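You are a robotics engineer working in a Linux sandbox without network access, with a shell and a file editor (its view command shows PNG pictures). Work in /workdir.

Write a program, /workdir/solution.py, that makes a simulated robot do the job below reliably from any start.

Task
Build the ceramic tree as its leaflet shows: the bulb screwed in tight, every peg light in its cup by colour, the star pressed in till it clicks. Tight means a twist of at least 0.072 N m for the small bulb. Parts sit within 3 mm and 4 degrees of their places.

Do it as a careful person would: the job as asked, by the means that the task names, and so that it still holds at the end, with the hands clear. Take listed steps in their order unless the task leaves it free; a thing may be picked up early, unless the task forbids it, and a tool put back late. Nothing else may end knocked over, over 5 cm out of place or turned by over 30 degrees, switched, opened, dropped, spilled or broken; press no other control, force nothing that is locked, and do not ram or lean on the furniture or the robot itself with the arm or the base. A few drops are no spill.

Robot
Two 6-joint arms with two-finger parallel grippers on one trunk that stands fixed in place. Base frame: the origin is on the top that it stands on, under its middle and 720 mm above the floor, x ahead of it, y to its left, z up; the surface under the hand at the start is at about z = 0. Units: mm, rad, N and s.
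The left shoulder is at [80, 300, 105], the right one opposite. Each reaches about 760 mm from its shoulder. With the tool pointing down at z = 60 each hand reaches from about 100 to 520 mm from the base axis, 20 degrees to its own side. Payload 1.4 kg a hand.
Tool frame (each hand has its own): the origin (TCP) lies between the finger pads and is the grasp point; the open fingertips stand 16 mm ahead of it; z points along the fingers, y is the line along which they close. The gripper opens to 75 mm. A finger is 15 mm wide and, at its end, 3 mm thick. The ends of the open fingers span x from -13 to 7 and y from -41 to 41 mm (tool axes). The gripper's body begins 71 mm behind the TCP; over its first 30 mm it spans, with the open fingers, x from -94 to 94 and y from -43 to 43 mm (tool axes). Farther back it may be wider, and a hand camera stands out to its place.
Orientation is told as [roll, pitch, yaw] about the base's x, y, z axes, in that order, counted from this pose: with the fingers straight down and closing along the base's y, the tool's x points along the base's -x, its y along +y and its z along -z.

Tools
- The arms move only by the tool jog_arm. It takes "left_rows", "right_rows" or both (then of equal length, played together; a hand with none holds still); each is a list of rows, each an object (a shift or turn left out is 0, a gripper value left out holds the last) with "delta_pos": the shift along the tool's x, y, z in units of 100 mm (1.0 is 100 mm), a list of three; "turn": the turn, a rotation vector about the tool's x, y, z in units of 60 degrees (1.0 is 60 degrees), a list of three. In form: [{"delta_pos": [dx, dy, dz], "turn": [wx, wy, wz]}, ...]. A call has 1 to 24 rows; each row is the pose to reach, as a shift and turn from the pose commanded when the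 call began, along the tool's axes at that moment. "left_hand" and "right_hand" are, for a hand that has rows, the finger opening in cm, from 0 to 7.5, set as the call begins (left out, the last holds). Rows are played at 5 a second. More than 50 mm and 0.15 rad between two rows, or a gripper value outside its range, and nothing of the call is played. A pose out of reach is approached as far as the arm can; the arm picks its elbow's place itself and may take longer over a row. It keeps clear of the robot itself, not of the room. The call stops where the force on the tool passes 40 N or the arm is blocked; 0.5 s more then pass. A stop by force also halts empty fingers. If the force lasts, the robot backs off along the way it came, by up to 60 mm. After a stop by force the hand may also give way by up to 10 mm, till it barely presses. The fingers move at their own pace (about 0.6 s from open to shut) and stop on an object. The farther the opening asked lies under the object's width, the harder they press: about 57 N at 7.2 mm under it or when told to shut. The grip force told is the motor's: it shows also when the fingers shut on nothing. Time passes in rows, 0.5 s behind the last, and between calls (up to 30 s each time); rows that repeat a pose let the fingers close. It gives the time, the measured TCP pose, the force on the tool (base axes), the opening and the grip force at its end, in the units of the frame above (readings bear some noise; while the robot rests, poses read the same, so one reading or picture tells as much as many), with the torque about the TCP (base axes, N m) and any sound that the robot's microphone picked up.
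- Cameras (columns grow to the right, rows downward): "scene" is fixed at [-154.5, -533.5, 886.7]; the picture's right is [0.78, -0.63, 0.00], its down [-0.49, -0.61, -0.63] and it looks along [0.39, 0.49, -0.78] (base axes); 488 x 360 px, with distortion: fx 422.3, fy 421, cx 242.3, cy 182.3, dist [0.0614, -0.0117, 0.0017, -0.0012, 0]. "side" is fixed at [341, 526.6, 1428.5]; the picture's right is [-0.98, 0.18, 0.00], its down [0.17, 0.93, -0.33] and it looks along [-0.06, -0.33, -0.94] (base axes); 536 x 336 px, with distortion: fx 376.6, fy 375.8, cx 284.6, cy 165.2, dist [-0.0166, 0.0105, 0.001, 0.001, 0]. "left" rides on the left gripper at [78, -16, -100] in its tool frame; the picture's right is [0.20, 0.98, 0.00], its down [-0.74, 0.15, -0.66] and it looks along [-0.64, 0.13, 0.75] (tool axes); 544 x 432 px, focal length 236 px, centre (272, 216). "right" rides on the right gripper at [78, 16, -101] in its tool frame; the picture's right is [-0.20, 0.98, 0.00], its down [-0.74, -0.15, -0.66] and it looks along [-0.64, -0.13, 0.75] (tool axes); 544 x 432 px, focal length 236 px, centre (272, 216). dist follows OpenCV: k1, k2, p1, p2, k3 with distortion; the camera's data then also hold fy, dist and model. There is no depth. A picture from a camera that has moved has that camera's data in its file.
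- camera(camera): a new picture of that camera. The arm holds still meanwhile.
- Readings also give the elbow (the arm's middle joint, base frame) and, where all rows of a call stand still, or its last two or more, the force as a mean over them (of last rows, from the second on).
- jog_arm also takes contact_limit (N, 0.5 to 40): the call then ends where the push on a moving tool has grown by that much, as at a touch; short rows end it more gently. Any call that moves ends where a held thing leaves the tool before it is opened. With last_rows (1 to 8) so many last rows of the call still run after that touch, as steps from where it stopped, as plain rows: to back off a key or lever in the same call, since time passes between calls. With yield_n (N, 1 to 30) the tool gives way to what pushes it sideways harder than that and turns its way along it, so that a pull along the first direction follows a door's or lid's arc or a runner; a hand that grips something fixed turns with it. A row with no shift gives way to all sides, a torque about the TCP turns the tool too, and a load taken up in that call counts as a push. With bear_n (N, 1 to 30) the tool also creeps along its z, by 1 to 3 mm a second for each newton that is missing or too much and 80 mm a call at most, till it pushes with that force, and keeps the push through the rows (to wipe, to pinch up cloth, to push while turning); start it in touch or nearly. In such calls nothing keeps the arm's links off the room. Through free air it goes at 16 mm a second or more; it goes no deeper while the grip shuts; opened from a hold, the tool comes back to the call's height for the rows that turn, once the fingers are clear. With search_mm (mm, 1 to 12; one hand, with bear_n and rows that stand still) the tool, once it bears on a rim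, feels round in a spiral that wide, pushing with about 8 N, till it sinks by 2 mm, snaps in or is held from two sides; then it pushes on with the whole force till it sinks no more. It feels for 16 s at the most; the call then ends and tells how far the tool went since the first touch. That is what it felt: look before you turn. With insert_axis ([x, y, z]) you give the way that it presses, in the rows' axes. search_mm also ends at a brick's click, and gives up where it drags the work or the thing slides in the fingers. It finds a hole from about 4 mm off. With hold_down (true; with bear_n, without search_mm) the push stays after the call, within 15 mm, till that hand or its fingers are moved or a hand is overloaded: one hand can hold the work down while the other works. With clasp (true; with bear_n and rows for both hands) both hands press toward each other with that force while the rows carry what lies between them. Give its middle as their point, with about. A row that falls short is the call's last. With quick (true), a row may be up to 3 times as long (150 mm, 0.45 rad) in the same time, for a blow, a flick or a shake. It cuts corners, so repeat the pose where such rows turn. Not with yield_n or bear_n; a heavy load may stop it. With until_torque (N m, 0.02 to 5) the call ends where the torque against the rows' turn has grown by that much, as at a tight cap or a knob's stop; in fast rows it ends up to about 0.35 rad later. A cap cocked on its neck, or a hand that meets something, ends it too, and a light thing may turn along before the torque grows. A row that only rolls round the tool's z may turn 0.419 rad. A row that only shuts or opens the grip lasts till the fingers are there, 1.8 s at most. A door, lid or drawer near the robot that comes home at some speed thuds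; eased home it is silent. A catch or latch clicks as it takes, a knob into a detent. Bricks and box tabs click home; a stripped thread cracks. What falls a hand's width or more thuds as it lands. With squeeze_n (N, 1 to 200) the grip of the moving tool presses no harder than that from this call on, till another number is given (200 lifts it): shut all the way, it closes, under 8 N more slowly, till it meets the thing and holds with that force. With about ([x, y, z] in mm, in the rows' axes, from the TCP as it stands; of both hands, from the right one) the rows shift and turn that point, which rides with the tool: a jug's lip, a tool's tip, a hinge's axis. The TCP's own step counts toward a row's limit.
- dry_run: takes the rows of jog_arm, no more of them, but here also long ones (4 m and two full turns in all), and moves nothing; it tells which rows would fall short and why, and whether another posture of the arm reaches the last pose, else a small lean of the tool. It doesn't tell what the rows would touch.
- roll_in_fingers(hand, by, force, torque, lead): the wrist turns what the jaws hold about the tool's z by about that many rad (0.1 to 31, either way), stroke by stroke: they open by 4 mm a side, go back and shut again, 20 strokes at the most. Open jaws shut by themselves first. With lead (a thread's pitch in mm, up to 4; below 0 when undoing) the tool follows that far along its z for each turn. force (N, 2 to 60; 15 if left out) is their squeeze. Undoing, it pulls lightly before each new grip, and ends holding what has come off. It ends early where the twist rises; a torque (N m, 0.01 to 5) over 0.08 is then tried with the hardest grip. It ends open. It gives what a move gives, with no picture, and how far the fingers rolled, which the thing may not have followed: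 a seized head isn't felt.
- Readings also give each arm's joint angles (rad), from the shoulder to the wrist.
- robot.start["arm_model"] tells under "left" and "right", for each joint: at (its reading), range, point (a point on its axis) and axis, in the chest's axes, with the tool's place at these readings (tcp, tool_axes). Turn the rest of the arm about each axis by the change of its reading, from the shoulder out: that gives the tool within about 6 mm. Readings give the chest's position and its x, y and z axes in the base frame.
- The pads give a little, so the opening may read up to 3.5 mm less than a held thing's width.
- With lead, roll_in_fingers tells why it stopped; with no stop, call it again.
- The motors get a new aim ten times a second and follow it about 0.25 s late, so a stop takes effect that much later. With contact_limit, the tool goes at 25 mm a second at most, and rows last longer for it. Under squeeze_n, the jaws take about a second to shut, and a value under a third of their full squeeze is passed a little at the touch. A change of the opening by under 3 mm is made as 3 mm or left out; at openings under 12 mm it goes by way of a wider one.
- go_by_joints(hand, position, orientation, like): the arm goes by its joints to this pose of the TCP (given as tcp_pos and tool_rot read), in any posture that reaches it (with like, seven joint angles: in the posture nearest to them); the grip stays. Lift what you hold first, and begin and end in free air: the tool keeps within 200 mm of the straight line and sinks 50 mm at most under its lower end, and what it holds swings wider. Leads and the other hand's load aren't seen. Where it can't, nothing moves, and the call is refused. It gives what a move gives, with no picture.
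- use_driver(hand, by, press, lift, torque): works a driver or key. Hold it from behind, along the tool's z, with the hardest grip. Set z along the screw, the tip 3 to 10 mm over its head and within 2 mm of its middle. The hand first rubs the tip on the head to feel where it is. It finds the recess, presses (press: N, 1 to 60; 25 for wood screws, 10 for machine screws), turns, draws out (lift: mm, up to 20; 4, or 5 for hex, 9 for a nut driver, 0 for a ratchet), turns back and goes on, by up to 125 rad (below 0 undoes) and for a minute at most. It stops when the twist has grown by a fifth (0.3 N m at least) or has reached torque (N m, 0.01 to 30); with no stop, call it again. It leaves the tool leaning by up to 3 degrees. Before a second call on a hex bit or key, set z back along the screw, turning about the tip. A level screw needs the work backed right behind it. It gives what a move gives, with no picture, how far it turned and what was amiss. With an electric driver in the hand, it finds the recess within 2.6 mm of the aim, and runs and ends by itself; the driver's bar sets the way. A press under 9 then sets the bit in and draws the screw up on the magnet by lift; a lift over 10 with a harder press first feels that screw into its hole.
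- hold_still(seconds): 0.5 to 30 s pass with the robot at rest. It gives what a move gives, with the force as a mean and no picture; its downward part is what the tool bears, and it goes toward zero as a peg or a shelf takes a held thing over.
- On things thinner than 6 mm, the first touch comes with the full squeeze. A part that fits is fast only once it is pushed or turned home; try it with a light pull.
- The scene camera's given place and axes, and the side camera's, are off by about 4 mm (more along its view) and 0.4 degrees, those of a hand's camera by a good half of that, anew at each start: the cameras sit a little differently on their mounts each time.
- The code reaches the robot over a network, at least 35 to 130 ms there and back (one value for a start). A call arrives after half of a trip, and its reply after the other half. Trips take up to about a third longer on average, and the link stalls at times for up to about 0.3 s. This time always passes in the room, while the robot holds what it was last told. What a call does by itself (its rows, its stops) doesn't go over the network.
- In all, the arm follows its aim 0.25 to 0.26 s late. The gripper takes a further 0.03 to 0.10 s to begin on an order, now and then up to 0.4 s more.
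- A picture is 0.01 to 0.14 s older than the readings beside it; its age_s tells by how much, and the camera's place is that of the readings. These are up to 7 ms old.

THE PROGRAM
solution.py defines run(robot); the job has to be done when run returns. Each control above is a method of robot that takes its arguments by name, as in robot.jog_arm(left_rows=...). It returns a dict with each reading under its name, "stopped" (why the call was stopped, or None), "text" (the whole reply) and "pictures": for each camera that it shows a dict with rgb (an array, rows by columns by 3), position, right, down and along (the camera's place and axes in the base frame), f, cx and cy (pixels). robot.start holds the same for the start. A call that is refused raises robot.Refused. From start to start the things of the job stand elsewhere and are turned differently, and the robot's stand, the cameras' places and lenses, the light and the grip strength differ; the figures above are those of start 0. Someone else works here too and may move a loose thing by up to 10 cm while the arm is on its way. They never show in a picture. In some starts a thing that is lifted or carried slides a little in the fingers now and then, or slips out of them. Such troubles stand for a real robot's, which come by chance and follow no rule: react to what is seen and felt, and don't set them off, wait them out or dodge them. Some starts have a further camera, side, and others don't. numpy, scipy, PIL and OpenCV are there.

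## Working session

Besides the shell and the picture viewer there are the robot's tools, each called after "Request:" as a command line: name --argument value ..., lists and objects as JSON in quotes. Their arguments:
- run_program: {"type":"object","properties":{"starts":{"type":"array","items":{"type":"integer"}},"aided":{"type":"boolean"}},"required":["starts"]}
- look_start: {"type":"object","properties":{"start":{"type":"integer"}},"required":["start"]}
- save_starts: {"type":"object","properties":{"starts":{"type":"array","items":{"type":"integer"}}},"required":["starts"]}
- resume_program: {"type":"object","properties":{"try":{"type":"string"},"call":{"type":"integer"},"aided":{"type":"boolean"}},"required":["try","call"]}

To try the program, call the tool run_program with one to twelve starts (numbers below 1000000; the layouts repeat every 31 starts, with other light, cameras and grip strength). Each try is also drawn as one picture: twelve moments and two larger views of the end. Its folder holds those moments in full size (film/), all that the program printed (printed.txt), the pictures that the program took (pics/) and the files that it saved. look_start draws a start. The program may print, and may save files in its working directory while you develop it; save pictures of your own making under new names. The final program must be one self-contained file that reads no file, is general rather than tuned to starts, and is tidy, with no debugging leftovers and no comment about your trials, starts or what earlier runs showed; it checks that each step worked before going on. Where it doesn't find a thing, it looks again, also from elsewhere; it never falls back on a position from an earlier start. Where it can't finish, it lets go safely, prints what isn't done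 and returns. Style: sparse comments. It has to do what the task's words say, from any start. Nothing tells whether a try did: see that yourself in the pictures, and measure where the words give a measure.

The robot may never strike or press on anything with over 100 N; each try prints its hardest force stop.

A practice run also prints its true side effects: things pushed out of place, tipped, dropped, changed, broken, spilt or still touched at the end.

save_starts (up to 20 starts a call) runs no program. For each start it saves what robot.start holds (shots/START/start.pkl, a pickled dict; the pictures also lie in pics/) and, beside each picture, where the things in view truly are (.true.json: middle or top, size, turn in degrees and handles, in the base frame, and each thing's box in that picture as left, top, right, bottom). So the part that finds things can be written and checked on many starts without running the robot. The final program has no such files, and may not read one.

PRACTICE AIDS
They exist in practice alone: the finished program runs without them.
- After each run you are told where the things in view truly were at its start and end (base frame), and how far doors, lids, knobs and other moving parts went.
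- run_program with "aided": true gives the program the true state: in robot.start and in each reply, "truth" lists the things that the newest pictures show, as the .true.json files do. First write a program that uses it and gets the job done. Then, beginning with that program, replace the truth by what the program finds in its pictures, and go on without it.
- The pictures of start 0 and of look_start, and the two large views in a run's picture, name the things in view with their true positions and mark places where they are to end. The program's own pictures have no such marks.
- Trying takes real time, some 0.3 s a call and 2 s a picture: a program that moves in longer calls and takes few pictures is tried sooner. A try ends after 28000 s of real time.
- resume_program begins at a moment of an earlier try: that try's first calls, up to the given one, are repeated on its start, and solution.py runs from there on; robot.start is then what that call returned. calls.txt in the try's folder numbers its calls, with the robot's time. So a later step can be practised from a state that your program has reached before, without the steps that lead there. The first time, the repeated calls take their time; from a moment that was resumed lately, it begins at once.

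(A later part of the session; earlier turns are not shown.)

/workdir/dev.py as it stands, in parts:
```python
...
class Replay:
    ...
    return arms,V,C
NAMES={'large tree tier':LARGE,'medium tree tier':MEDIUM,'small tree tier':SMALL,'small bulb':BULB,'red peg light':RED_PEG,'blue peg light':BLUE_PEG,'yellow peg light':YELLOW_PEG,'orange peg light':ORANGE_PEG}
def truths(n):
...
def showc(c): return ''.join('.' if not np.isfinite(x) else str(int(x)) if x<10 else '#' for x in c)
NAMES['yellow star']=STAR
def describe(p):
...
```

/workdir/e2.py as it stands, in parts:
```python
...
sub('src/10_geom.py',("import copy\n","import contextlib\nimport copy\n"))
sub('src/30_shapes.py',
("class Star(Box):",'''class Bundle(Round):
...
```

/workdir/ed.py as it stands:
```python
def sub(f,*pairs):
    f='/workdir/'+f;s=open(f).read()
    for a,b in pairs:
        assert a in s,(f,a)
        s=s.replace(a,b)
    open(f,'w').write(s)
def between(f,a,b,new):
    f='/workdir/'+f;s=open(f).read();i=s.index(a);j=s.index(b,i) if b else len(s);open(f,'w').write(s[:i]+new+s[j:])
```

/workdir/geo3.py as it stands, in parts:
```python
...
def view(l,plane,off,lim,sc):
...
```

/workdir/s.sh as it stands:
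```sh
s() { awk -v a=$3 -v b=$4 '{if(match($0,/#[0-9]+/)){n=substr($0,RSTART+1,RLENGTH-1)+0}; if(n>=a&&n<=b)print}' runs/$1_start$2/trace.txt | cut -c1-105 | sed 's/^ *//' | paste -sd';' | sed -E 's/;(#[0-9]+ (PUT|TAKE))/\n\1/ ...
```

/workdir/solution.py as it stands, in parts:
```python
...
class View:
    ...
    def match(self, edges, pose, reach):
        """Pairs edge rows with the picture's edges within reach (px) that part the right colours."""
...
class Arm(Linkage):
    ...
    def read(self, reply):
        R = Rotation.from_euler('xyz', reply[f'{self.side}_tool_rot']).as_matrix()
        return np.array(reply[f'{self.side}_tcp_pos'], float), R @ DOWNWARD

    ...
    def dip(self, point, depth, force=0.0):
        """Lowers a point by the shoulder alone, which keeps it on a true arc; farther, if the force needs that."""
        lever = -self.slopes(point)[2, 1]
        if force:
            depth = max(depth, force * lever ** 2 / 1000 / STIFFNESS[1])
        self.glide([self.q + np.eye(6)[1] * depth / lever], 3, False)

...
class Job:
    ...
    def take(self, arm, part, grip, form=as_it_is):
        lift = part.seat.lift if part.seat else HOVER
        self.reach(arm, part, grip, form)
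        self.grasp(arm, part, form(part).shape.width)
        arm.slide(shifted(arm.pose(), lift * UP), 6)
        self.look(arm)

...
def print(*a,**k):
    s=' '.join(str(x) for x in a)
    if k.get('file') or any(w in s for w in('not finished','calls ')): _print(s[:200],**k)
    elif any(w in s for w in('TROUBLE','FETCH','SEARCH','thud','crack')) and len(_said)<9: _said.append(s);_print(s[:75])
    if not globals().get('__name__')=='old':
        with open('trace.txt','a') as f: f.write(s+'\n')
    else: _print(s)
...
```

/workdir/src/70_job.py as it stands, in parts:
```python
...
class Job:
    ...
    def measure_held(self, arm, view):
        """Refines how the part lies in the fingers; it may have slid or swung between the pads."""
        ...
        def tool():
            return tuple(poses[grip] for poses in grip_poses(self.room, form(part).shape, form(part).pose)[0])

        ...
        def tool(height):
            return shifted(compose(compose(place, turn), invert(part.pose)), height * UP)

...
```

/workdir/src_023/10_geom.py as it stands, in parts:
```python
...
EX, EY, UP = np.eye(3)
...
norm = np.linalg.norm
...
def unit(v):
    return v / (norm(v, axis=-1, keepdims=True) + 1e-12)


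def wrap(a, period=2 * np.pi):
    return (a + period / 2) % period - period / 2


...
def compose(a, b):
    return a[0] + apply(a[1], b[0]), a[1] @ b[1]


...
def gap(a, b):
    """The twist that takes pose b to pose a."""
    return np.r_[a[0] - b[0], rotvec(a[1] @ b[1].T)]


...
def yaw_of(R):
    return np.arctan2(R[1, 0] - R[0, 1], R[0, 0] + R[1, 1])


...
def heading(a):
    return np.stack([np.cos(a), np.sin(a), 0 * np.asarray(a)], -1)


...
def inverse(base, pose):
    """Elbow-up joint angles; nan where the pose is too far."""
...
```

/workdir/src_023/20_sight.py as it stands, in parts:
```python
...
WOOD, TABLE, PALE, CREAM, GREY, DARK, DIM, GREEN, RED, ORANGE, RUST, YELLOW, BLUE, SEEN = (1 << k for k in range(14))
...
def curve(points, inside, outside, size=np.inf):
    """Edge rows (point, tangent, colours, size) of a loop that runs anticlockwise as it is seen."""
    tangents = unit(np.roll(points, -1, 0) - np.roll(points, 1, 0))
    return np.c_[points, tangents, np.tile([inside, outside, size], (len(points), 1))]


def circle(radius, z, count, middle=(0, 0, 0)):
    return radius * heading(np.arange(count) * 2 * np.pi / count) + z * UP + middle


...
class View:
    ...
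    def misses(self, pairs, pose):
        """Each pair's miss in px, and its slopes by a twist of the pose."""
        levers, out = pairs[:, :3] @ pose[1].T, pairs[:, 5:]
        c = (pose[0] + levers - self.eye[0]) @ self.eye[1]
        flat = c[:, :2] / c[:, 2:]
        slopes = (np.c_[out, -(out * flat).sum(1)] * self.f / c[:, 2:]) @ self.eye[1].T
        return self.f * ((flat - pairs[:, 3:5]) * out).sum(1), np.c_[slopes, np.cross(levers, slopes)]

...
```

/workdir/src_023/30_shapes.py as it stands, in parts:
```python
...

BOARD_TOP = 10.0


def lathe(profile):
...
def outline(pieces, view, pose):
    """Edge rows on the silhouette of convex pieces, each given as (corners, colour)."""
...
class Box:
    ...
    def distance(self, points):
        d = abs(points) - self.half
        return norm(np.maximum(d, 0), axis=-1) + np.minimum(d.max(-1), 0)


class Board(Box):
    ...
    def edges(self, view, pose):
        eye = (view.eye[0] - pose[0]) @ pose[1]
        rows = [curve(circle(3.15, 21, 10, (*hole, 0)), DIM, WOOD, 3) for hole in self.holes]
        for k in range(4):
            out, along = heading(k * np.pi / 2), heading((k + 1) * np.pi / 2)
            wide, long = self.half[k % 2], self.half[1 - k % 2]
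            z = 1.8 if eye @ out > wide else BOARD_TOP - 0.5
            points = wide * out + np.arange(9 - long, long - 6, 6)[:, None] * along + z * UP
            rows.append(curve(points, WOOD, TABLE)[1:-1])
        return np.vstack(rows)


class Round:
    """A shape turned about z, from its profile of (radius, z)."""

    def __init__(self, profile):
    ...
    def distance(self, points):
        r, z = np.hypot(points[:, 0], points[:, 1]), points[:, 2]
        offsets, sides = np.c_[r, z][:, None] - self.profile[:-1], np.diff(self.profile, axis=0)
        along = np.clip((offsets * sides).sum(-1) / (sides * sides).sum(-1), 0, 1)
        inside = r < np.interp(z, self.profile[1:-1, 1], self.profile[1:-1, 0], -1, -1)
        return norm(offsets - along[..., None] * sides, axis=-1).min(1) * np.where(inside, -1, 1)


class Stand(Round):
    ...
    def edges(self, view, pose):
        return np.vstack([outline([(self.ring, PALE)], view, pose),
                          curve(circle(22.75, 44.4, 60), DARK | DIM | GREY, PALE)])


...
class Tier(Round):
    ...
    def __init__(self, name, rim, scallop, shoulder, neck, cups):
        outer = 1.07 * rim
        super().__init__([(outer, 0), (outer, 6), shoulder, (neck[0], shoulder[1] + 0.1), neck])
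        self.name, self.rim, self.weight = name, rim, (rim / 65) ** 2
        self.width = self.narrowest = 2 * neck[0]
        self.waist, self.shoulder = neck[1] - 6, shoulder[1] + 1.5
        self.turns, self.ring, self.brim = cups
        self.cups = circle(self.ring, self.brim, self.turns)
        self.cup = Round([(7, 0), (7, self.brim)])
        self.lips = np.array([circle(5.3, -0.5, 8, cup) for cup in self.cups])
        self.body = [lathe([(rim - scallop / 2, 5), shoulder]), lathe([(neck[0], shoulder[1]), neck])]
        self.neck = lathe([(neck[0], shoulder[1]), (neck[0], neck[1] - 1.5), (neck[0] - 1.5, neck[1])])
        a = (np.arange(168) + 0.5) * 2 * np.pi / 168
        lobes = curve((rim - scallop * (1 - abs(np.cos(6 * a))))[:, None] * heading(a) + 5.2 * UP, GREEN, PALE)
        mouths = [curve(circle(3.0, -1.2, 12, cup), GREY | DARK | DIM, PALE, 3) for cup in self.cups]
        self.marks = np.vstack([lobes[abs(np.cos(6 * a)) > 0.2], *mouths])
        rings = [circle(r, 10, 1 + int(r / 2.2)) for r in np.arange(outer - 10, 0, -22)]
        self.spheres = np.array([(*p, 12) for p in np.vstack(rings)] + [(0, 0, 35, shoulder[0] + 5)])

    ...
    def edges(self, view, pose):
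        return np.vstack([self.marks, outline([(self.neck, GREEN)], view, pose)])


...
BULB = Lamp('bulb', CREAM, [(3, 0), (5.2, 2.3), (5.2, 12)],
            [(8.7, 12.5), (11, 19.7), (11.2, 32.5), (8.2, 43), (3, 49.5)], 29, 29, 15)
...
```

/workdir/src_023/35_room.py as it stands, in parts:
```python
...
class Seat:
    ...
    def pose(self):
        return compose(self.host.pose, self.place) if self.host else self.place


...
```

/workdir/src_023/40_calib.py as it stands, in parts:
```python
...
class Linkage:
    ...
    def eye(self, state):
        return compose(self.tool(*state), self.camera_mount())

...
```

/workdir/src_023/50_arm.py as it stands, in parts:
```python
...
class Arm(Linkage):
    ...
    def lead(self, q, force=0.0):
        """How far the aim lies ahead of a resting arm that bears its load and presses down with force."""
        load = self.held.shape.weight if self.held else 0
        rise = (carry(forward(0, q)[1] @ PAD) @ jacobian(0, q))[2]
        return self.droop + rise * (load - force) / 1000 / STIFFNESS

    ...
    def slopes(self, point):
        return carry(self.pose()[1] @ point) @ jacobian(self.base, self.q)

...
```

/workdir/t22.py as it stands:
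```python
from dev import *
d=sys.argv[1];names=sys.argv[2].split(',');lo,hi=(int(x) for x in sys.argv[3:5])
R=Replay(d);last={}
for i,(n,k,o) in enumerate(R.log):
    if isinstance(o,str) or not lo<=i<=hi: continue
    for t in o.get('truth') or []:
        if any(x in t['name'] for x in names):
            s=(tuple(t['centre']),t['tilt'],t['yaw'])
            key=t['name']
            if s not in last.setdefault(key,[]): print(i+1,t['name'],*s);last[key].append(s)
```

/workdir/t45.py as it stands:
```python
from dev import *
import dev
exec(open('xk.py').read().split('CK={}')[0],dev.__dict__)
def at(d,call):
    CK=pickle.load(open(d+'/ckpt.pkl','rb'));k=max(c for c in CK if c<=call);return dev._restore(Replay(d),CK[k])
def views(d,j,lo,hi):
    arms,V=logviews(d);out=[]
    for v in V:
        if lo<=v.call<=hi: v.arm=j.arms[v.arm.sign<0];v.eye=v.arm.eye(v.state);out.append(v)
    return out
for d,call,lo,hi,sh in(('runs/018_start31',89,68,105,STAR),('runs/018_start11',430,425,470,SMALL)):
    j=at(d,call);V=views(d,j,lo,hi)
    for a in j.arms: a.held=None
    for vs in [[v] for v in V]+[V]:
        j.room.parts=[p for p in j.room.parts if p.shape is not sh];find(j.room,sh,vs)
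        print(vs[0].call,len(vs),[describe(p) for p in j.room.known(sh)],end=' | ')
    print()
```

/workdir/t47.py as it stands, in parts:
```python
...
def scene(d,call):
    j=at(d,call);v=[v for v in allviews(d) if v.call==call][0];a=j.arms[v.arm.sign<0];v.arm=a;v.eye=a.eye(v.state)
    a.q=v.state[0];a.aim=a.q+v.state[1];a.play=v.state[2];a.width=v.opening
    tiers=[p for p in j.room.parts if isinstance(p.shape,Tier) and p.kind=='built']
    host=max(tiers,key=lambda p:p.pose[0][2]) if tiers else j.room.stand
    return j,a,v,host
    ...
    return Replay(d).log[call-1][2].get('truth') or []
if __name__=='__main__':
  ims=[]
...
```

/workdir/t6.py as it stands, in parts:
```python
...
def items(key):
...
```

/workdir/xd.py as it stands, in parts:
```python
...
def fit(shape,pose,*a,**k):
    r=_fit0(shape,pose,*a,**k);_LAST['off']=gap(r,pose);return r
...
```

View /workdir/v/a.png

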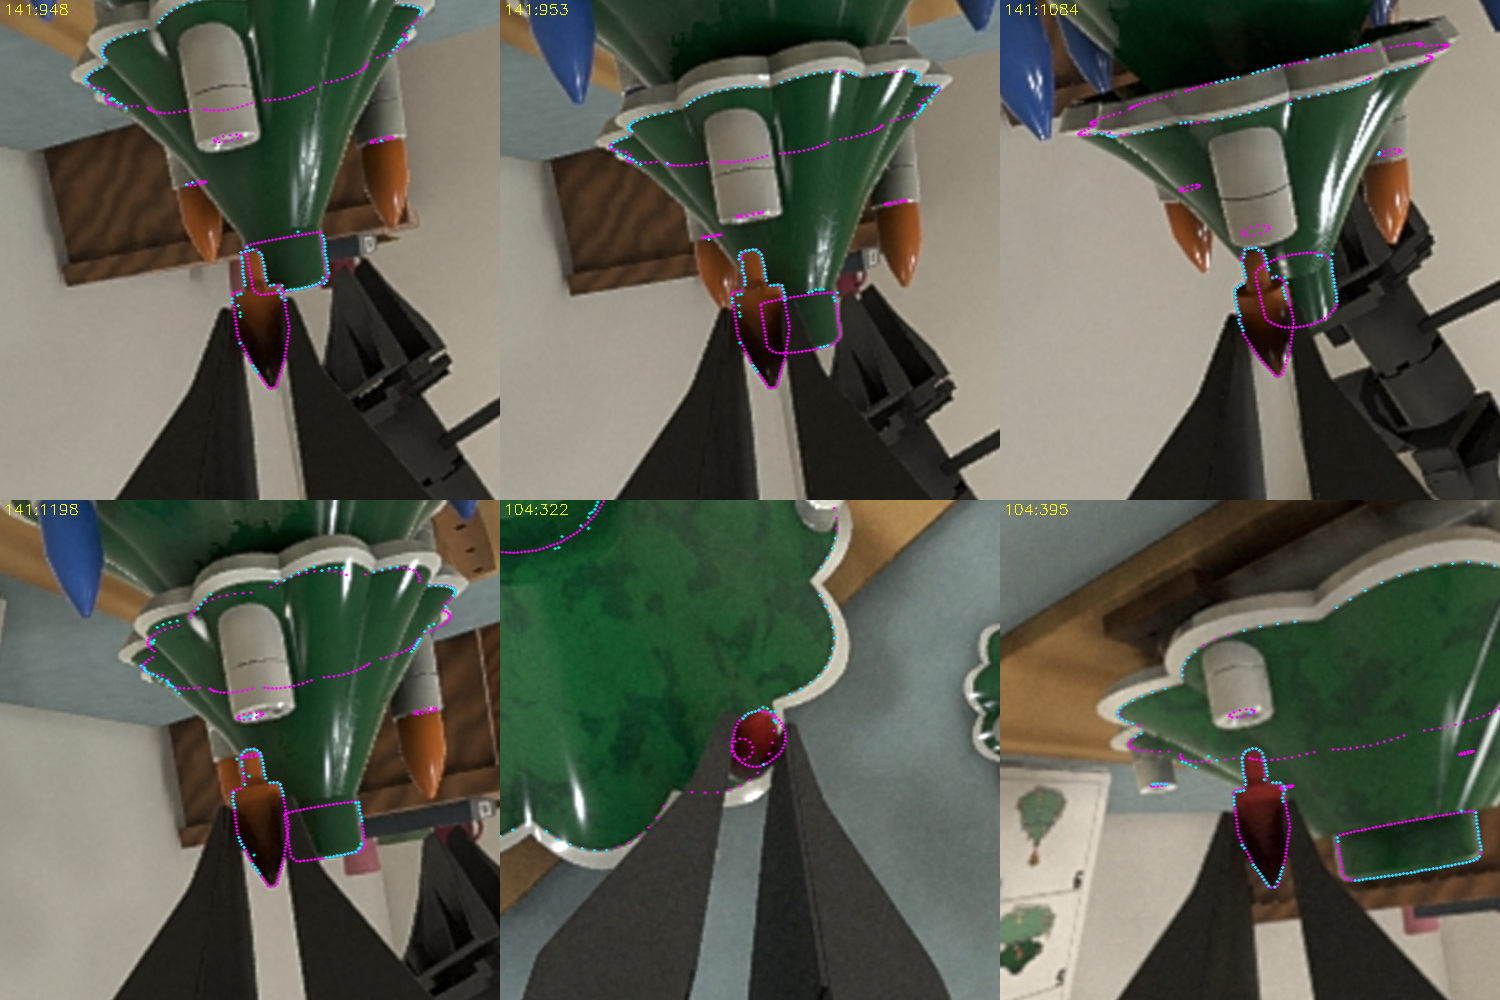

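```bash
cd /workdir && ls -l --time-style=full-iso runs/024_start141/rec.pkl runs/024_start105/rec.pkl solution.py | cut -c30-; cat > t60.py <<'E'
import re,glob,sys,collections
rows=collections.defaultdict(list)
for d in sorted(sum((glob.glob(f'runs/{r}_*') for r in sys.argv[1:]),[])):
    L=open(d+'/trace.txt').read().split('\n');cur=None;take=None
    for l in L:
        m=re.match(r'#(\d+) TAKE (\w+) (\w+)\(.*?( S|T\d+)\) az (\d+) tilt (\S+)',l)
        if m: take=m.groups();cur=None
        m=re.match(r'#(\d+) PUT \w+ \[(.*)\] (\w+)',l)
        if m and take and take[2][3]=='l' and take[2]!='bulb':
            z=float(m[2].split()[2]);cur=dict(d=d.split('start')[1],n=m[1],z=z,dips=[],bad='')
            if z>10 and z!=16: rows[float(take[5])].append(cur)
        if cur:
            m=re.match(r'\s+dip(\S+)',l)
            if m: cur['dips'].append(m[1])
            if 'TROUBLE' in l: cur['bad']='!'
for t in sorted(rows):
    R=rows[t];print(t,len(R),' '.join(f"{r['d']}#{r['n']}z{r['z']:.0f}:{len(r['dips'])}{r['bad']}" if len(r['dips'])>1 or r['bad'] else '.' for r in R))
E
python3 t60.py 024
```

```text
4939 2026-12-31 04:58:48.118316180 +0000 runs/024_start105/rec.pkl
5077 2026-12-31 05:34:22.998394208 +0000 runs/024_start141/rec.pkl
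8847 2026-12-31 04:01:16.834190039 +0000 solution.py
-90.0 2 141#994z159:6! 141#1248z157:8
-82.5 1 141#1078z159:2!
-67.5 2 104#801z158:2 141#1123z159:2!
-60.0 6 102#472z53:2 119#305z53:2 119#555z106:2 119#680z157:2 141#944z159:6! 96#288z52:3
-52.5 2 104#389z53:2 141#1190z159:2!
-37.5 5 102#861z158:3 103#711z158:2 105#680z157:2 141#918z158:2 .
-30.0 26 102#601z106:3 102#795z158:2 103#379z52:3 103#526z105:2 103#639z157:2 103#671z157:2 104#440z52:2 . 104#739z158:2 104#771z158:2 105#372z52:2 105#619z158:3 105#650z158:3 109#384z52:3 109#552z105:2 109#664z158:2 109#693z158:2 109#719z157:2 119#527z106:2 119#650z158:2 141#412z52:3 141#892z158:2 96#368z52:2 96#538z106:3 96#661z158:3 96#689z158:2
-22.5 18 102#675z106:3 . 103#342z52:3 103#548z105:2 104#413z54:2 104#641z106:2 105#319z53:2 105#464z105:2 105#487z106:3 109#412z54:2 109#517z105:2 119#339z53:2 119#620z158:2 141#736z106:2 141#796z106:2 . 96#508z106:2 96#568z106:3
-15.0 17 . 103#498z106:3 103#579z105:3 104#594z106:2 104#618z106:3 105#233z53:2 105#521z105:2 109#495z105:2 119#375z53:3 119#459z105:2 119#492z106:3 141#378z53:3 141#766z106:3 141#828z105:3 96#227z53:2 96#253z52:2 96#466z104:6
-7.5 15 102#306z53:2 102#372z53:2 103#260z52:3 103#316z52:3 104#261z53:2 105#261z53:2 105#345z52:2 109#196z12:2 109#282z52:2 109#360z52:2 119#255z53:2 119#403z52:3 141#283z52:3 141#311z52:2 96#346z52:2
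0.0 9 102#281z53:2 102#335z53:2 103#189z12:2 103#286z52:2 104#234z53:3 109#307z52:2 109#333z52:2 119#184z12:2 119#278z53:3
52.5 1 102#735z105:2
60.0 4 103#436z54:2 104#314z53:8! 104#499z53:3 141#340z52:6
67.5 9 102#408z52:2 105#287z53:3 109#576z106:3 141#451z53:0! 141#470z52:0! 141#485z53:3! 141#508z53:0! 141#551z53:2! 141#570z53:12
75.0 1 105#549z106:3
```

```bash
cd /workdir && . ./s.sh; for a in "102 472" "119 305" "119 555" "119 680" "96 288" "104 801" "102 735" "103 436" "104 499" "141 340" "102 408" "105 287" "109 576" "105 549" "141 570"; do set -- $a; echo -n "$1#$2 "; awk -v n=$2 '$0~"^#"n" PUT"{f=1;next} f&&/TAKE|PUT/{exit} f&&/dip|down|check/' runs/024_start$1/trace.txt | sed 's/^ *//; s/#[0-9]* //' | tr -s ' ' | paste -sd';' | cut -c1-420; done; grep -n "cup" runs/../*.py | grep -v "^runs/../solution\|sim" | cut -c1-140 | head
```

```text
102#472 dip0 [-0.7 0.2 -4.7] [0.9 0.4 3.9];dip2.5 [1.5 0.5 7.4];down [0.3 0.8 -2.6|0.1 -0.4 0.5];check [-1.2 -0.3 1.1|-1.6 0.3 0.2] 0.86
119#305 dip0 [ 1.2 1.4 -2.7] [0.2 0. 3.9];dip2.5 [-0.1 -0.2 6.4];down [-1.0 0.3 -1.8|-0.4 0.7 -0.9];check [-1.3 0.1 1.7|-1.5 -4.2 -0.5] 0.86
119#555 dip0 [-0.1 0.1 -4.1] [-0.7 0.1 2.8];dip2.5 [-0.1 -0.2 8.2];down [0.0 0.1 -0.2|1.2 -0.1 -0.1];check [0.4 -0.8 -0.1|0.5 -2.1 -0.2] 0.93
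119#680 dip0 [ 0.5 1. -4.3] [-0.7 0.1 2.9];dip2.5 [-0.4 -0.4 5.7];down [-0.5 -1.4 -1.1|1.1 -0.3 -0.4];check [0.1 0.1 0.5|-0.2 1.7 0.2] 0.65
96#288 dip0 [-0.1 1.4 -4.3] [-0.4 0.5 2.2];dip2.5 [-0. 0.6 4.8];dip4.5 [0.1 0.4 6.8];down [-0.5 0.2 -1.5|-0.8 -0.6 -1.0];check [-0.4 -1.6 0.8|-0.6 -0.9 -0.8] 0.85
104#801 dip0 [ 0.3 0.5 -2.9] [-0.4 -0.1 1.5];dip2.5 [-1.2 -0.5 8.9];down [-0.2 -0.4 0.7|1.3 -0.9 -0.4];check [-1.2 0.6 -0.9|-0.3 1.4 0.2] 0.71
102#735 dip0 [-0. 0.2 -3.4] [0.4 0. 2.7];dip2.5 [0.4 0.1 7. ];down [0.3 -0.3 -0.9|0.4 -0.9 0.8];check [0.2 0.0 1.7|-0.6 0.7 -0.2] 0.82
103#436 dip0 [-0.6 -0.5 -3.4] [0.3 0.8 3.3];dip2.5 [0.9 1.2 6.4];down [-0.1 -0.5 -1.4|1.0 -0.8 0.5];check [0.1 -0.1 2.0|-1.3 0.2 -0.0] 0.86
104#499 dip0 [-0.9 -1.1 -3.9] [0.8 0.4 1.8];dip2.5 [1. 0.9 2.9];dip4.5 [1.5 1.3 4.5];down [0.1 -0.1 -1.1|0.7 -0.7 1.7];check [0.2 0.3 2.4|-1.6 -0.4 -0.0] 0.88;check [-0.7 -0.3 0.3|0.1 -0.1 0.0] None
141#340 dip0 [-0.6 0.1 -2.9] [-0.6 0.5 -0.1];dip2.5 [-1. 1.7 -0.1];dip4.5 [-1.3 2.5 -0.5];dip0 [ 0.1 2.2 -3.7] [0.5 2.6 1.2];dip2.5 [0.8 2.8 3.8];dip4.5 [1.4 3.2 6.7];down [0.5 2.0 0.0|0.8 -0.7 1.0];check [-0.1 -0.2 2.1|-2.0 1.1 0.1] 0.81
102#408 dip0 [ 0.1 0.7 -3.4] [0.7 1.2 1.6];dip2.5 [1.3 1.2 5.3];down [0.3 0.2 -1.5|0.1 -0.5 -0.1];check [-0.1 -0.1 2.4|1.1 1.5 -0.2] 0.87
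105#287 dip0 [ 0. 0.9 -3.3] [-0.8 -0.5 0.8];dip2.5 [-1.3 -0.7 1.7];dip4.5 [-1. -1.7 6.4];down [-0.4 0.3 -0.5|0.3 0.4 -0.6];check [0.2 0.8 2.7|0.6 -1.7 -0.0] 0.75
109#576 dip0 [ 0.7 0.3 -3.9] [0.1 0.6 1.4];dip2.5 [0.1 0.8 2.7];dip4.5 [0.2 0.6 4.8];down [0.0 -0.1 0.2|0.1 -0.5 0.1];check [-0.3 0.2 1.8|-1.2 -0.5 0.1] 0.85;check [-1.0 -0.0 0.3|0.1 -0.0 -0.4] 0.58
105#549 dip0 [ 0.4 -0.1 -4.5] [-0.3 0.4 2. ];dip2.5 [-1.2 0.2 3.8];dip4.5 [-0.9 0.4 7.3];down [-1.3 -0.0 -0.1|-0.0 -0.0 0.9];check [0.3 -0.1 0.0|-2.1 -2.6 -0.1] 0.87
141#570 dip0 [ 0.2 1.4 -4.7] [-0.9 -0.5 0.8];dip2.5 [-1.3 -0.4 1.1];dip4.5 [-1.2 -0.6 2.7];dip0 [-1.6 2.2 -3.9] [-2.3 0.8 0.9];dip2.5 [-2.8 0.9 1.5];dip4.5 [-2.8 0.5 3.1];dip0 [ 2.2 -0.3 -3.1] [ 1. -0.9 -1.5];dip2.5 [ 0.1 -0.8 -1. ];dip4.5 [-0.3 -1.2 1.4];dip0 [-1. 0.4 -4.3] [-1.4 -1.3 1.9];dip2.5 [-1.5 -1.1 3.8];dip4.5 [-1.6 -1.5 6.2];down [-1.6 -0.7 -1.7|-0.4 0.8 -1.1];check [0.3 0.3 2.4|0.8 -2.2 -0.3] 0.84;check [0.1 -0.1
runs/../e1.py:48:            cups = [Seat(tier, standing(cup - PEG_STEM * UP), PEG_STEM) for cup in shape.cups]
runs/../e1.py:50:                self.install(peg, [cup for cup, wanted in zip(cups, pegs) if wanted is peg])
runs/../e2.py:130:        """Looks the tree over; a light that doesn't show in its cup counts as lost."""
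runs/../e2.py:455:            cups = [Seat(tier, standing(cup - PEG_STEM * UP), PEG_STEM) for cup in shape.cups]
runs/../e2.py:457:                lights.append((peg, [cup for cup, wanted in zip(cups, pegs) if wanted is peg]))
runs/../e2.py:462:        for peg, cups in lights:
runs/../e2.py:463:            self.install(peg, cups)
runs/../t12.py:10:        P=[compose(p,standing(c-9*UP)) for c in tier.cups]
runs/../t12.py:13:            print(f' cup {np.degrees(np.arctan2(*(pp[0]-p[0])[1::-1])):.0f}'.ljust(14),both(room,RED_PEG,pp));del room.par
runs/../t42.py:6:    for c,p in zip(sh.cups,pegs): r.parts.append(Thing(p,compose(T.pose,standing(c-9*UP))))
```

```bash
cd /workdir && export OMP_NUM_THREADS=1 OPENBLAS_NUM_THREADS=1 && cat > t61.py <<'E'
exec(open('t47.py').read().split("if __name__")[0])
import re
for d in sorted(glob.glob('runs/024_*')):
    L=open(d+'/trace.txt').read();t=L[L.rindex('stas('):];calls=[int(x) for x in re.findall(r'#(\d+) held',t)];chk=int(re.findall(r'#(\d+) check',t)[-1])
    R=Replay(d);out=[]
    def tr(c): 
        T={x['name'][:10]:x for x in R.log[c-1][2].get('truth') or []};s=T.get('yellow sta');k=T.get('small tree')
        return (s and (s['yaw'],s['tilt']),k and wrap(k['yaw']+90,120))
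    for c in calls[1:]:
        j,a,v,host=scene(d,c);j.measure_held(a,v);P=compose(a.pose(),a.held.pose);y=a.pose()[1][:,1]
        out.append(f"#{c} tool {wrap(np.degrees(np.arctan2(y[1],y[0])),180):.1f} vis {wrap(np.degrees(yaw_of(P[1]))+90,180):.1f} true {tr(c)}")
    cams=[i+1 for i,l in enumerate(R.log) if l[0]=='camera' and calls[-1]<i+1<=chk]
    print(d[-3:],' | '.join(out),'|| after',[tr(c) for c in cams])
E
python3 t61.py
```

```text
102 #895 tool 1.9 vis 1.8 true (None, 0.0) | #898 tool 1.1 vis 0.8 true (None, 0.0) || after [(None, 0.0), (None, 1.0)]
103 #775 tool -0.0 vis -1.1 true (None, -1.0) | #779 tool -0.4 vis -1.3 true (None, -1.0) || after [(None, -1.0), (None, -1.0)]
104 #834 tool -0.3 vis -0.3 true (None, 1.0) || after [(None, 1.0), (None, 1.0)]
105 #713 tool 0.4 vis -0.4 true (None, 0.0) | #718 tool 0.3 vis -0.5 true (None, 0.0) || after [(None, 0.0), (None, 0.0)]
109 #772 tool 3.2 vis 1.0 true (None, 0.0) | #775 tool 3.3 vis 1.0 true (None, 0.0) || after [(None, 0.0), (None, 0.0)]
119 #711 tool 1.3 vis 0.3 true (None, 3.0) | #713 tool 3.6 vis 2.6 true (None, 3.0) || after [(None, 2.0), (None, 2.0)]
141 #1353 tool 0.6 vis -1.4 true (None, 0.0) | #1356 tool 0.1 vis -2.2 true (None, 0.0) | #1360 tool 0.8 vis -0.4 true (None, 0.0) || after [(None, 0.0), (None, 1.0)]
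t96 #786 tool -0.1 vis -0.5 true (None, 0.0) | #793 tool -0.0 vis -0.5 true (None, 0.0) || after [(None, 0.0), (None, 0.0)]
```

```bash
cd /workdir && export OMP_NUM_THREADS=1 OPENBLAS_NUM_THREADS=1 && cat > t62.py <<'E'
exec(open('t47.py').read().split("if __name__")[0])
import re
for d in sorted(glob.glob('runs/024_*'))[:7]:
    L=open(d+'/trace.txt').read();t=L[L.rindex('stas('):];c=[int(x) for x in re.findall(r'#(\d+) held',t)][-1];snap=int(re.findall(r'SOUND (\d+) snap',t)[0])
    j=at(d,c);a=j.busy;R=Replay(d);foot=a.held.pose[0];rows=[]
    nb=len(re.findall('bear [1-9]',t))
    qs=[inverse(a.base,a.read(R.log[i][2])) for i in range(snap-nb-1,snap+1)]
    a.q=a.aim=qs[0];tw=a.slopes(foot)@(a.lead(a.q,1)-a.lead(a.q));P0=compose(a.tool(qs[0]),(foot,np.eye(3)))
    print(d[-3:],'q',qs[0].round(2),'per mm',(np.degrees(tw[3:])/-tw[2]).round(2),(tw[:3]/-tw[2]).round(2))
    print('    ',' '.join('['+' '.join(f'{x:.1f}' for x in gap(compose(a.tool(q),(foot,np.eye(3))),P0)*[1,1,1,57,57,57])+']' for q in qs[1:]))
E
python3 t62.py
```

```text
102 q [ 0.92  0.5   0.77  1.34 -0.41 -0.62] per mm [-0.21  0.11 -0.03] [-0.18 -0.53 -1.  ]
     [0.1 -1.1 -2.2 -0.4 0.0 -0.0] [0.7 -1.2 -3.5 -0.6 0.1 -0.0] [-0.4 -0.6 -1.6 -0.3 0.3 0.1]
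103 q [ 1.    0.73  0.49  1.19 -0.44 -0.42] per mm [-0.19  0.09 -0.02] [-0.13 -0.44 -1.  ]
     [0.1 -1.0 -4.3 -0.9 0.2 0.0] [0.1 -1.6 -6.2 -1.3 0.3 -0.1] [0.6 0.0 -3.1 -0.6 0.3 -0.0]
104 q [ 1.02  0.5   0.94  0.81 -0.45 -0.35] per mm [-0.17  0.09 -0.02] [-0.14 -0.4  -1.  ]
     [0.7 -1.4 -2.3 -0.4 0.2 -0.1] [-0.3 -3.2 -5.0 -0.9 0.4 -0.3] [0.3 -1.2 -1.2 -0.3 0.1 -0.1]
105 q [ 0.94  0.45  0.84  1.28 -0.38 -0.54] per mm [-0.21  0.11 -0.02] [-0.2  -0.55 -1.  ]
     [-0.3 -1.2 -2.1 -0.4 0.2 -0.0] [-0.3 -1.8 -2.9 -0.7 0.2 -0.1] [-0.7 -2.9 -4.7 -1.0 0.4 -0.1] [-0.3 -0.4 -1.6 -0.2 0.2 -0.0]
109 q [ 1.01  0.34  1.04  1.24 -0.35 -0.53] per mm [-0.23  0.1  -0.02] [-0.19 -0.6  -1.  ]
     [0.0 -0.7 -1.4 -0.5 0.0 0.0] [0.4 -1.2 -2.3 -0.6 -0.1 -0.1] [0.8 -1.5 -3.8 -1.0 -0.1 -0.0] [-0.2 0.9 -1.3 -0.1 0.1 0.2]
119 q [ 1.04  0.28  1.08  1.14 -0.4  -0.51] per mm [-0.22  0.09 -0.03] [-0.16 -0.58 -1.  ]
     [0.7 -1.8 -1.7 -0.4 0.2 -0.2] [0.6 -2.5 -2.9 -0.5 0.3 -0.2] [-0.7 -3.6 -4.7 -1.0 0.6 -0.1] [0.1 -0.0 -1.5 -0.0 0.2 -0.1]
141 q [ 1.11  0.5   0.78  1.23 -0.3  -0.39] per mm [-0.22  0.08 -0.02] [-0.14 -0.54 -1.  ]
     [-0.8 -1.3 -2.4 -0.5 0.2 0.0] [-0.9 -1.3 -3.2 -0.6 0.4 0.0] [-0.2 0.1 -1.0 -0.1 0.3 0.1]
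```

```bash
cd /workdir && . ./s.sh; s 024 102 205 260 | cut -c1-600; s 024 102 480 580 | cut -c1-700; echo; s 024 109 600 645 | cut -c1-600; echo; s 024 141 640 720 | cut -c1-700; python3 t22.py runs/024_start102 large,medium 205 570 | paste -sd';' | cut -c1-1500;  python3 t22.py runs/024_start109 small\ tree 600 650 | paste -sd';'; python3 t22.py runs/024_start141 medium 640 720 | paste -sd';'
```

```text
screw #208 1.1 0.42 0.30 16
#209 TAKE left lart(453,354,43 T0) az 340 tilt -15.0;#220 held [-0.2 0.3 -0.5|0.2 -0.2 0.1] [158 324];width 47.2
#220 PUT left [291.  90.  40.] built;#222 TROUBLE the left arm stopped: stopped in row 6 (left hand): the held thing left the tool; the comman;#222 SEARCH large tier;#225 EXAMINE lart(444,307,42 T0);found ['lart(443,305,43 T0)']
#229 TAKE left lart(443,305,43 T0) az 340 tilt -30.0;#238 held [-0.2 1.0 0.8|0.6 0.3 0.2] [104 322];width 47.2
#238 PUT left [291.  90.  40.] built;#241 held [0.1 -0.5 -0.8|-0.5 -0.5 0.1] [119 325];#250 held [0.0 0.0 0.0|0.0 0.0 0.0] [124 323];dip0 [ 1.1 -0.8 -3.2] [ 2.  -1.3  3.4];dip2.5 [ 1.8 -1.4  7.4];IN [0. 0.]
#483 down [0.3 0.8 -2.6|0.1 -0.4 0.5];host [0.0 0.0 0.0|0.0 0.0 0.0] [ 28 310] -90.5;#486 check [-1.2 -0.3 1.1|-1.6 0.3 0.2] 0.86;#486 STRAIGHT [0.5 1.0 -0.4|0.1 0.2 0.8]
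#486 TAKE right medt(408,-267,41 T0) az 10 tilt -30.0;#496 TROUBLE the right arm stopped: stopped in row 9 (right hand): the held thing left the tool; the comm;#497 SEARCH medium tier;#498 EXAMINE medt(404,-266,41 T0);found ['medt(405,-267,41 T0)']
#503 TAKE right medt(405,-267,41 T0) az 10 tilt -30.0;#513 held [0.3 0.6 -0.1|0.1 -0.4 0.1] [142 299];width 35.0
#513 PUT right [291.  90.  90.] built;#516 held [0.1 0.0 -0.0|0.0 -0.0 0.0] [134 299];#525 held [-0.0 0.0 -0.1|0.2 -0.5 0.1] [144 300];dip0 [2.3 1.2 0.3] [2.2 1.7 4.2];dip2.5 [2.2 1.7 9. ];IN [0. 0.];#542 down [1.3 0.1 -0.8|1.4 -0.9 0.0];#545 TROUBLE the medium tier does not sit right [-1.5 0.9 -1.0|-1.7 2.5 -0.2] 0.61
#545 TAKE right medt(290,92,120 T3) az 100 tilt -30.0;#558 held [0.7 0.3 -0.9|0.2 0.2 0.1] [113 308];width 35.0
#558 PUT right [291.  90.  90.] built;#560 held [0.8 0.2 -0.7|0.2 -1.0 -0.0] [113 306];#569 held [1.4 0.2 -1.2|0.3 -2.4 -0.3] [158 307];dip0 [ 2.   1.2 -1.4] [2.6 1.4 4. ];dip2.5 [ 2.9  1.7 10.6];IN [0. 0.]

#603 held [0.0 0.0 0.0|0.0 0.0 0.0] [ 52 302];#608 check [-1.0 -0.0 0.3|0.1 -0.0 -0.4] 0.58
#608 TAKE left smat(376,169,43 T0) az 310 tilt -30.0;#617 held [-0.8 0.5 -0.0|-0.1 -0.2 0.1] [125 250];width 21.1
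#617 PUT left [246.  92. 136.] built;#619 TROUBLE the left arm stopped: stopped in row 5 (left hand): the held thing left the tool; the comman;#620 SEARCH small tier;#621 EXAMINE smat(392,192,43 T0);found ['smat(392,191,43 T0)']
#626 TAKE left smat(392,191,43 T0) az 310 tilt -30.0;#636 held [-0.6 0.6 -0.1|0.2 -0.3 0.0] [141 249];width 21.1
#636 PUT left [246.  92. 136.] built;#640 held [0.2 0.1 0.4|1.8 0.2 2.8] [140 250]

#645 held [1.0 0.7 0.2|-0.4 -0.4 -0.2] [146 299];width 35.1
#645 PUT right [248. 133.  90.] built;#648 held [0.0 0.0 0.1|-0.0 0.1 -0.0] [148 302];#657 held [0.1 0.0 -0.2|-0.4 -1.8 -0.4] [147 298];#665 held [0.0 0.0 -0.0|0.0 -0.0 -0.0] [146 301];dip0 [ 0.3  0.2 -2.9] [0.6 0.3 5.9];IN [0. 0.];#675 down [0.3 0.7 -0.5|2.1 -0.3 0.1];#678 TROUBLE the medium tier does not sit right [0.8 0.4 -1.1|-2.1 3.7 0.4] 0.63
#678 TAKE left medt(251,134,120 T4) az 50 tilt -22.5;#688 held [-0.1 0.2 0.3|0.0 -0.2 -0.1] [170 308];width 35.1
#688 PUT left [248. 133.  90.] built;#690 held [0.0 0.0 0.0|0.0 -0.0 -0.0] [168 309];#699 held [-0.0 0.0 -0.0|0.0 0.0 -0.0] [165 308];dip0 [ 0.7 -1.  -3.6] [ 0.5 -0.9  1.8];dip2.5 [ 0.5 -1.   3.9];dip4.5 [ 0.6 -0.9  6.7];IN [0. 0.];#717 down [0.9 -0.0 -1.0|-0.9 -1.3 -0.1];#720 check [-0.7 0.1 0.7|0.0 0.1 0.2] 0.68;#720 STRAIGHT [0.7 -0.1 -0.7|-0.0 -0.1 -0.2]
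#720 TAKE left blul(188,-161,26 T1) az 310 tilt -22.5
206 large tree tier (458.0, 349.0, 43.0) 0 87.0;206 medium tree tier (410.0, -270.0, 41.0) 0 -78.0;219 large tree tier (455.0, 349.0, 69.0) 1 87.0;221 large tree tier (448.0, 301.0, 43.0) 0 77.0;237 large tree tier (442.0, 301.0, 63.0) 2 77.0;239 large tree tier (375.0, 178.0, 172.0) 6 54.0;240 large tree tier (288.0, 90.0, 135.0) 1 30.0;242 large tree tier (292.0, 88.0, 92.0) 1 30.0;243 large tree tier (293.0, 87.0, 92.0) 1 30.0;244 large tree tier (294.0, 87.0, 92.0) 1 30.0;245 large tree tier (294.0, 88.0, 92.0) 1 30.0;258 large tree tier (294.0, 88.0, 85.0) 2 30.0;259 large tree tier (294.0, 88.0, 81.0) 2 30.0;260 large tree tier (294.0, 88.0, 73.0) 0 30.0;262 large tree tier (294.0, 87.0, 73.0) 0 30.0;263 large tree tier (294.0, 87.0, 74.0) 0 30.0;264 large tree tier (295.0, 87.0, 73.0) 0 30.0;315 large tree tier (294.0, 87.0, 73.0) 0 29.0;432 large tree tier (294.0, 86.0, 73.0) 0 29.0;495 medium tree tier (406.0, -270.0, 41.0) 0 -80.0;512 medium tree tier (401.0, -270.0, 64.0) 1 -80.0;514 medium tree tier (390.0, -93.0, 165.0) 5 -70.0;515 medium tree tier (289.0, 87.0, 145.0) 1 -60.0;517 medium tree tier (292.0, 87.0, 137.0) 1 -60.0;518 medium tree tier (294.0, 88.0, 137.0) 1 -60.0;519 medium tree tier (295.0, 88.0, 138.0) 1 -60.0;529 medium tree tier (295.0, 88.0, 138.0) 1 -61.0;531 medium tree tier (295.0, 87.0, 138.0) 1 -60.0;532 medium tree tier (294.0, 87.0, 136.0) 1 -61.0;533 medium tree tier (294.0, 87.0, 133.0) 1 -61.0;534 medium tree tier (294.0, 87.0, 128.0) 2
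601 small tree tier (376.0, 162.0, 43.0) 0 -124.0;615 small tree tier (377.0, 162.0, 43.0) 0 -124.0;616 small tree tier (374.0, 163.0, 70.0) 1 -124.0;618 small tree tier (392.0, 185.0, 43.0) 0 -119.0;635 small tree tier (389.0, 186.0, 69.0) 1 -119.0;637 small tree tier (384.0, 187.0, 139.0) 7 -119.0;638 small tree tier (296.0, 136.0, 214.0) 11 -105.0;639 small tree tier (243.0, 89.0, 196.0) 1 -93.0;641 small tree tier (243.0, 88.0, 188.0) 1 -90.0;643 small tree tier (244.0, 88.0, 188.0) 1 -90.0;645 small tree tier (244.0, 88.0, 188.0) 0 -90.0;648 small tree tier (245.0, 86.0, 181.0) 2 -90.0;649 small tree tier (246.0, 85.0, 178.0) 3 -90.0;650 small tree tier (244.0, 88.0, 170.0) 2 -90.0;651 small tree tier (245.0, 86.0, 171.0) 1 -90.0
641 medium tree tier (340.0, -256.0, 41.0) 0 -2.0;643 medium tree tier (339.0, -255.0, 41.0) 0 -1.0;644 medium tree tier (334.0, -256.0, 65.0) 1 -1.0;646 medium tree tier (344.0, -80.0, 168.0) 3 14.0;647 medium tree tier (242.0, 135.0, 147.0) 1 30.0;649 medium tree tier (244.0, 137.0, 132.0) 0 31.0;650 medium tree tier (244.0, 138.0, 133.0) 1 31.0;651 medium tree tier (245.0, 140.0, 136.0) 1 30.0;652 medium tree tier (245.0, 138.0, 136.0) 1 30.0;653 medium tree tier (245.0, 138.0, 136.0) 1 31.0;656 medium tree tier (246.0, 138.0, 136.0) 1 31.0;658 medium tree tier (242.0, 135.0, 139.0) 1 30.0;659 medium tree tier (244.0, 136.0, 140.0) 1 30.0;661 medium tree tier (244.0, 136.0, 139.0) 1 30.0;662 medium tree tier (244.0, 136.0, 138.0) 1 30.0;663 medium tree tier (245.0, 136.0, 138.0) 1 30.0;664 medium tree tier (245.0, 137.0, 140.0) 1 30.0;666 medium tree tier (245.0, 137.0, 140.0) 0 29.0;667 medium tree tier (245.0, 138.0, 131.0) 2 29.0;668 medium tree tier (245.0, 136.0, 123.0) 2 30.0;669 medium tree tier (245.0, 137.0, 123.0) 2 30.0;670 medium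 tree tier (246.0, 138.0, 123.0) 2 30.0;673 medium tree tier (246.0, 138.0, 122.0) 1 31.0;674 medium tree tier (246.0, 138.0, 122.0) 1 30.0;676 medium tree tier (246.0, 137.0, 121.0) 0 30.0;686 medium tree tier (246.0, 138.0, 121.0) 0 30.0;687 medium tree tier (244.0, 140.0, 148.0) 1 30.0;689 medium tree tier (243.0, 139.0, 148.0) 1 30.0;691 medium tree tier (242.0, 139.0, 139.0) 1 30.0;692 medium tree tier (244.0, 137.0, 141.0) 0 30.0;693 medium tree tier (243.0, 137.0, 141.0) 0 30.0;696 medium tree tier (243.0, 137.0, 140.0) 0 30.0;707 medium tree tier (244.0, 136.0, 134.0) 2 30.0;708 medium tree tier (244.0, 136.0, 132.0) 2 30.0;709 medium tree tier (244.0, 136.0, 130.0) 3 30.0;710 medium tree tier (243.0, 136.0, 122.0) 2 30.0;711 medium tree tier (243.0, 136.0, 124.0) 1 30.0;712 medium tree tier (243.0, 137.0, 124.0) 1 30.0;715 medium tree tier (244.0, 136.0, 122.0) 1 30.0;718 medium tree tier (243.0, 136.0, 121.0) 0 30.0
```

```bash
cd /workdir && export OMP_NUM_THREADS=1 OPENBLAS_NUM_THREADS=1 && python3 - <<'E'
from ed import *
sub('src/30_shapes.py',
("""        lobes = curve((rim - scallop * (1 - abs(np.cos(6 * a))))[:, None] * heading(a) + 5.2 * UP, GREEN, PALE)
        mouths = [curve(circle(3.0, -1.2, 12, cup), GREY | DARK | DIM, PALE, 3) for cup in self.cups]
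        self.marks = np.vstack([lobes[abs(np.cos(6 * a)) > 0.2], *mouths])
""","""        lobes = curve((rim - scallop * (1 - abs(np.cos(6 * a))))[:, None] * heading(a) + 5.2 * UP, GREEN, PALE)
        self.lobes, self.slope = lobes[abs(np.cos(6 * a)) > 0.2], (rim - shoulder[0]) / (shoulder[1] - 5)
"""),
("""        return np.vstack([self.marks, outline([(self.neck, GREEN)], view, pose)])
""","""        eye = (view.eye[0] - pose[0]) @ pose[1]
        normals = unit(self.lobes[:, :3] * [1, 1, 0]) + self.slope * UP
        rows = [self.lobes[((eye - self.lobes[:, :3]) * normals).sum(1) > 0], outline([(self.neck, GREEN)], view, pose)]
        for cup in self.cups:
            sight = unit(eye - cup)
            if self.distance(cup + np.arange(12, 80, 8)[:, None] * sight).min() < 0:
                continue
            if sight[2] > 0.3:
                rows.append(curve(circle(3.0, -1.2, 12, cup), GREY | DARK | DIM, PALE, 3))
            if sight[2] < 0.85:
                rows += [[*cup + way * CUP * unit(np.cross(UP, sight)) - z * UP, *way * UP, PALE | GREY, GREEN, CUP]
                         for way in (-1, 1) for z in np.linspace(2, 11, 7)]
        return np.vstack(rows)
"""),
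("BOARD_TOP = 10.0\n","BOARD_TOP = 10.0\nCUP = 6.3  # a cup's outer radius\n"))
E
cat > t63.py <<'E'
exec(open('t47.py').read().split("if __name__")[0])
import re,collections
res=collections.defaultdict(list)
for d in sorted(glob.glob('runs/024_*'))[:int(sys.argv[1])]:
    L=open(d+'/trace.txt').read();calls=[int(x) for x in re.findall(r'#(\d+) held.*\n\s+host',L)]
    for c in calls[::3]:
        j,a,v,host=scene(d,c)
        if not isinstance(host.shape,Tier) or not a.held or a.held.shape in (BULB,): continue
        sh=host.shape;p=fit(sh,host.pose,[v],np.diag([1,1,.7,.004,.004,.03]),(5,3,2))
        E=sh.edges(v,p);E=E[E[:,7]==GREEN]
        if not len(E): continue
        P=v.match(E,p,3)
        if not len(P): continue
        m=v.misses(P,p)[0]*norm(p[0]+P[:,:3]@p[1].T-v.eye[0],axis=1)/v.f
        res[sh.name]+=list(m);res[sh.name+'n'].append(len(P)/len(E))
for k,m in res.items(): print(k,len(m),np.percentile(m,[10,25,50,75,90]).round(2))
E
timeout 550 python3 t63.py 3
```

```text
bash: 11700 Killed                     timeout 550 python3 t63.py 3
```

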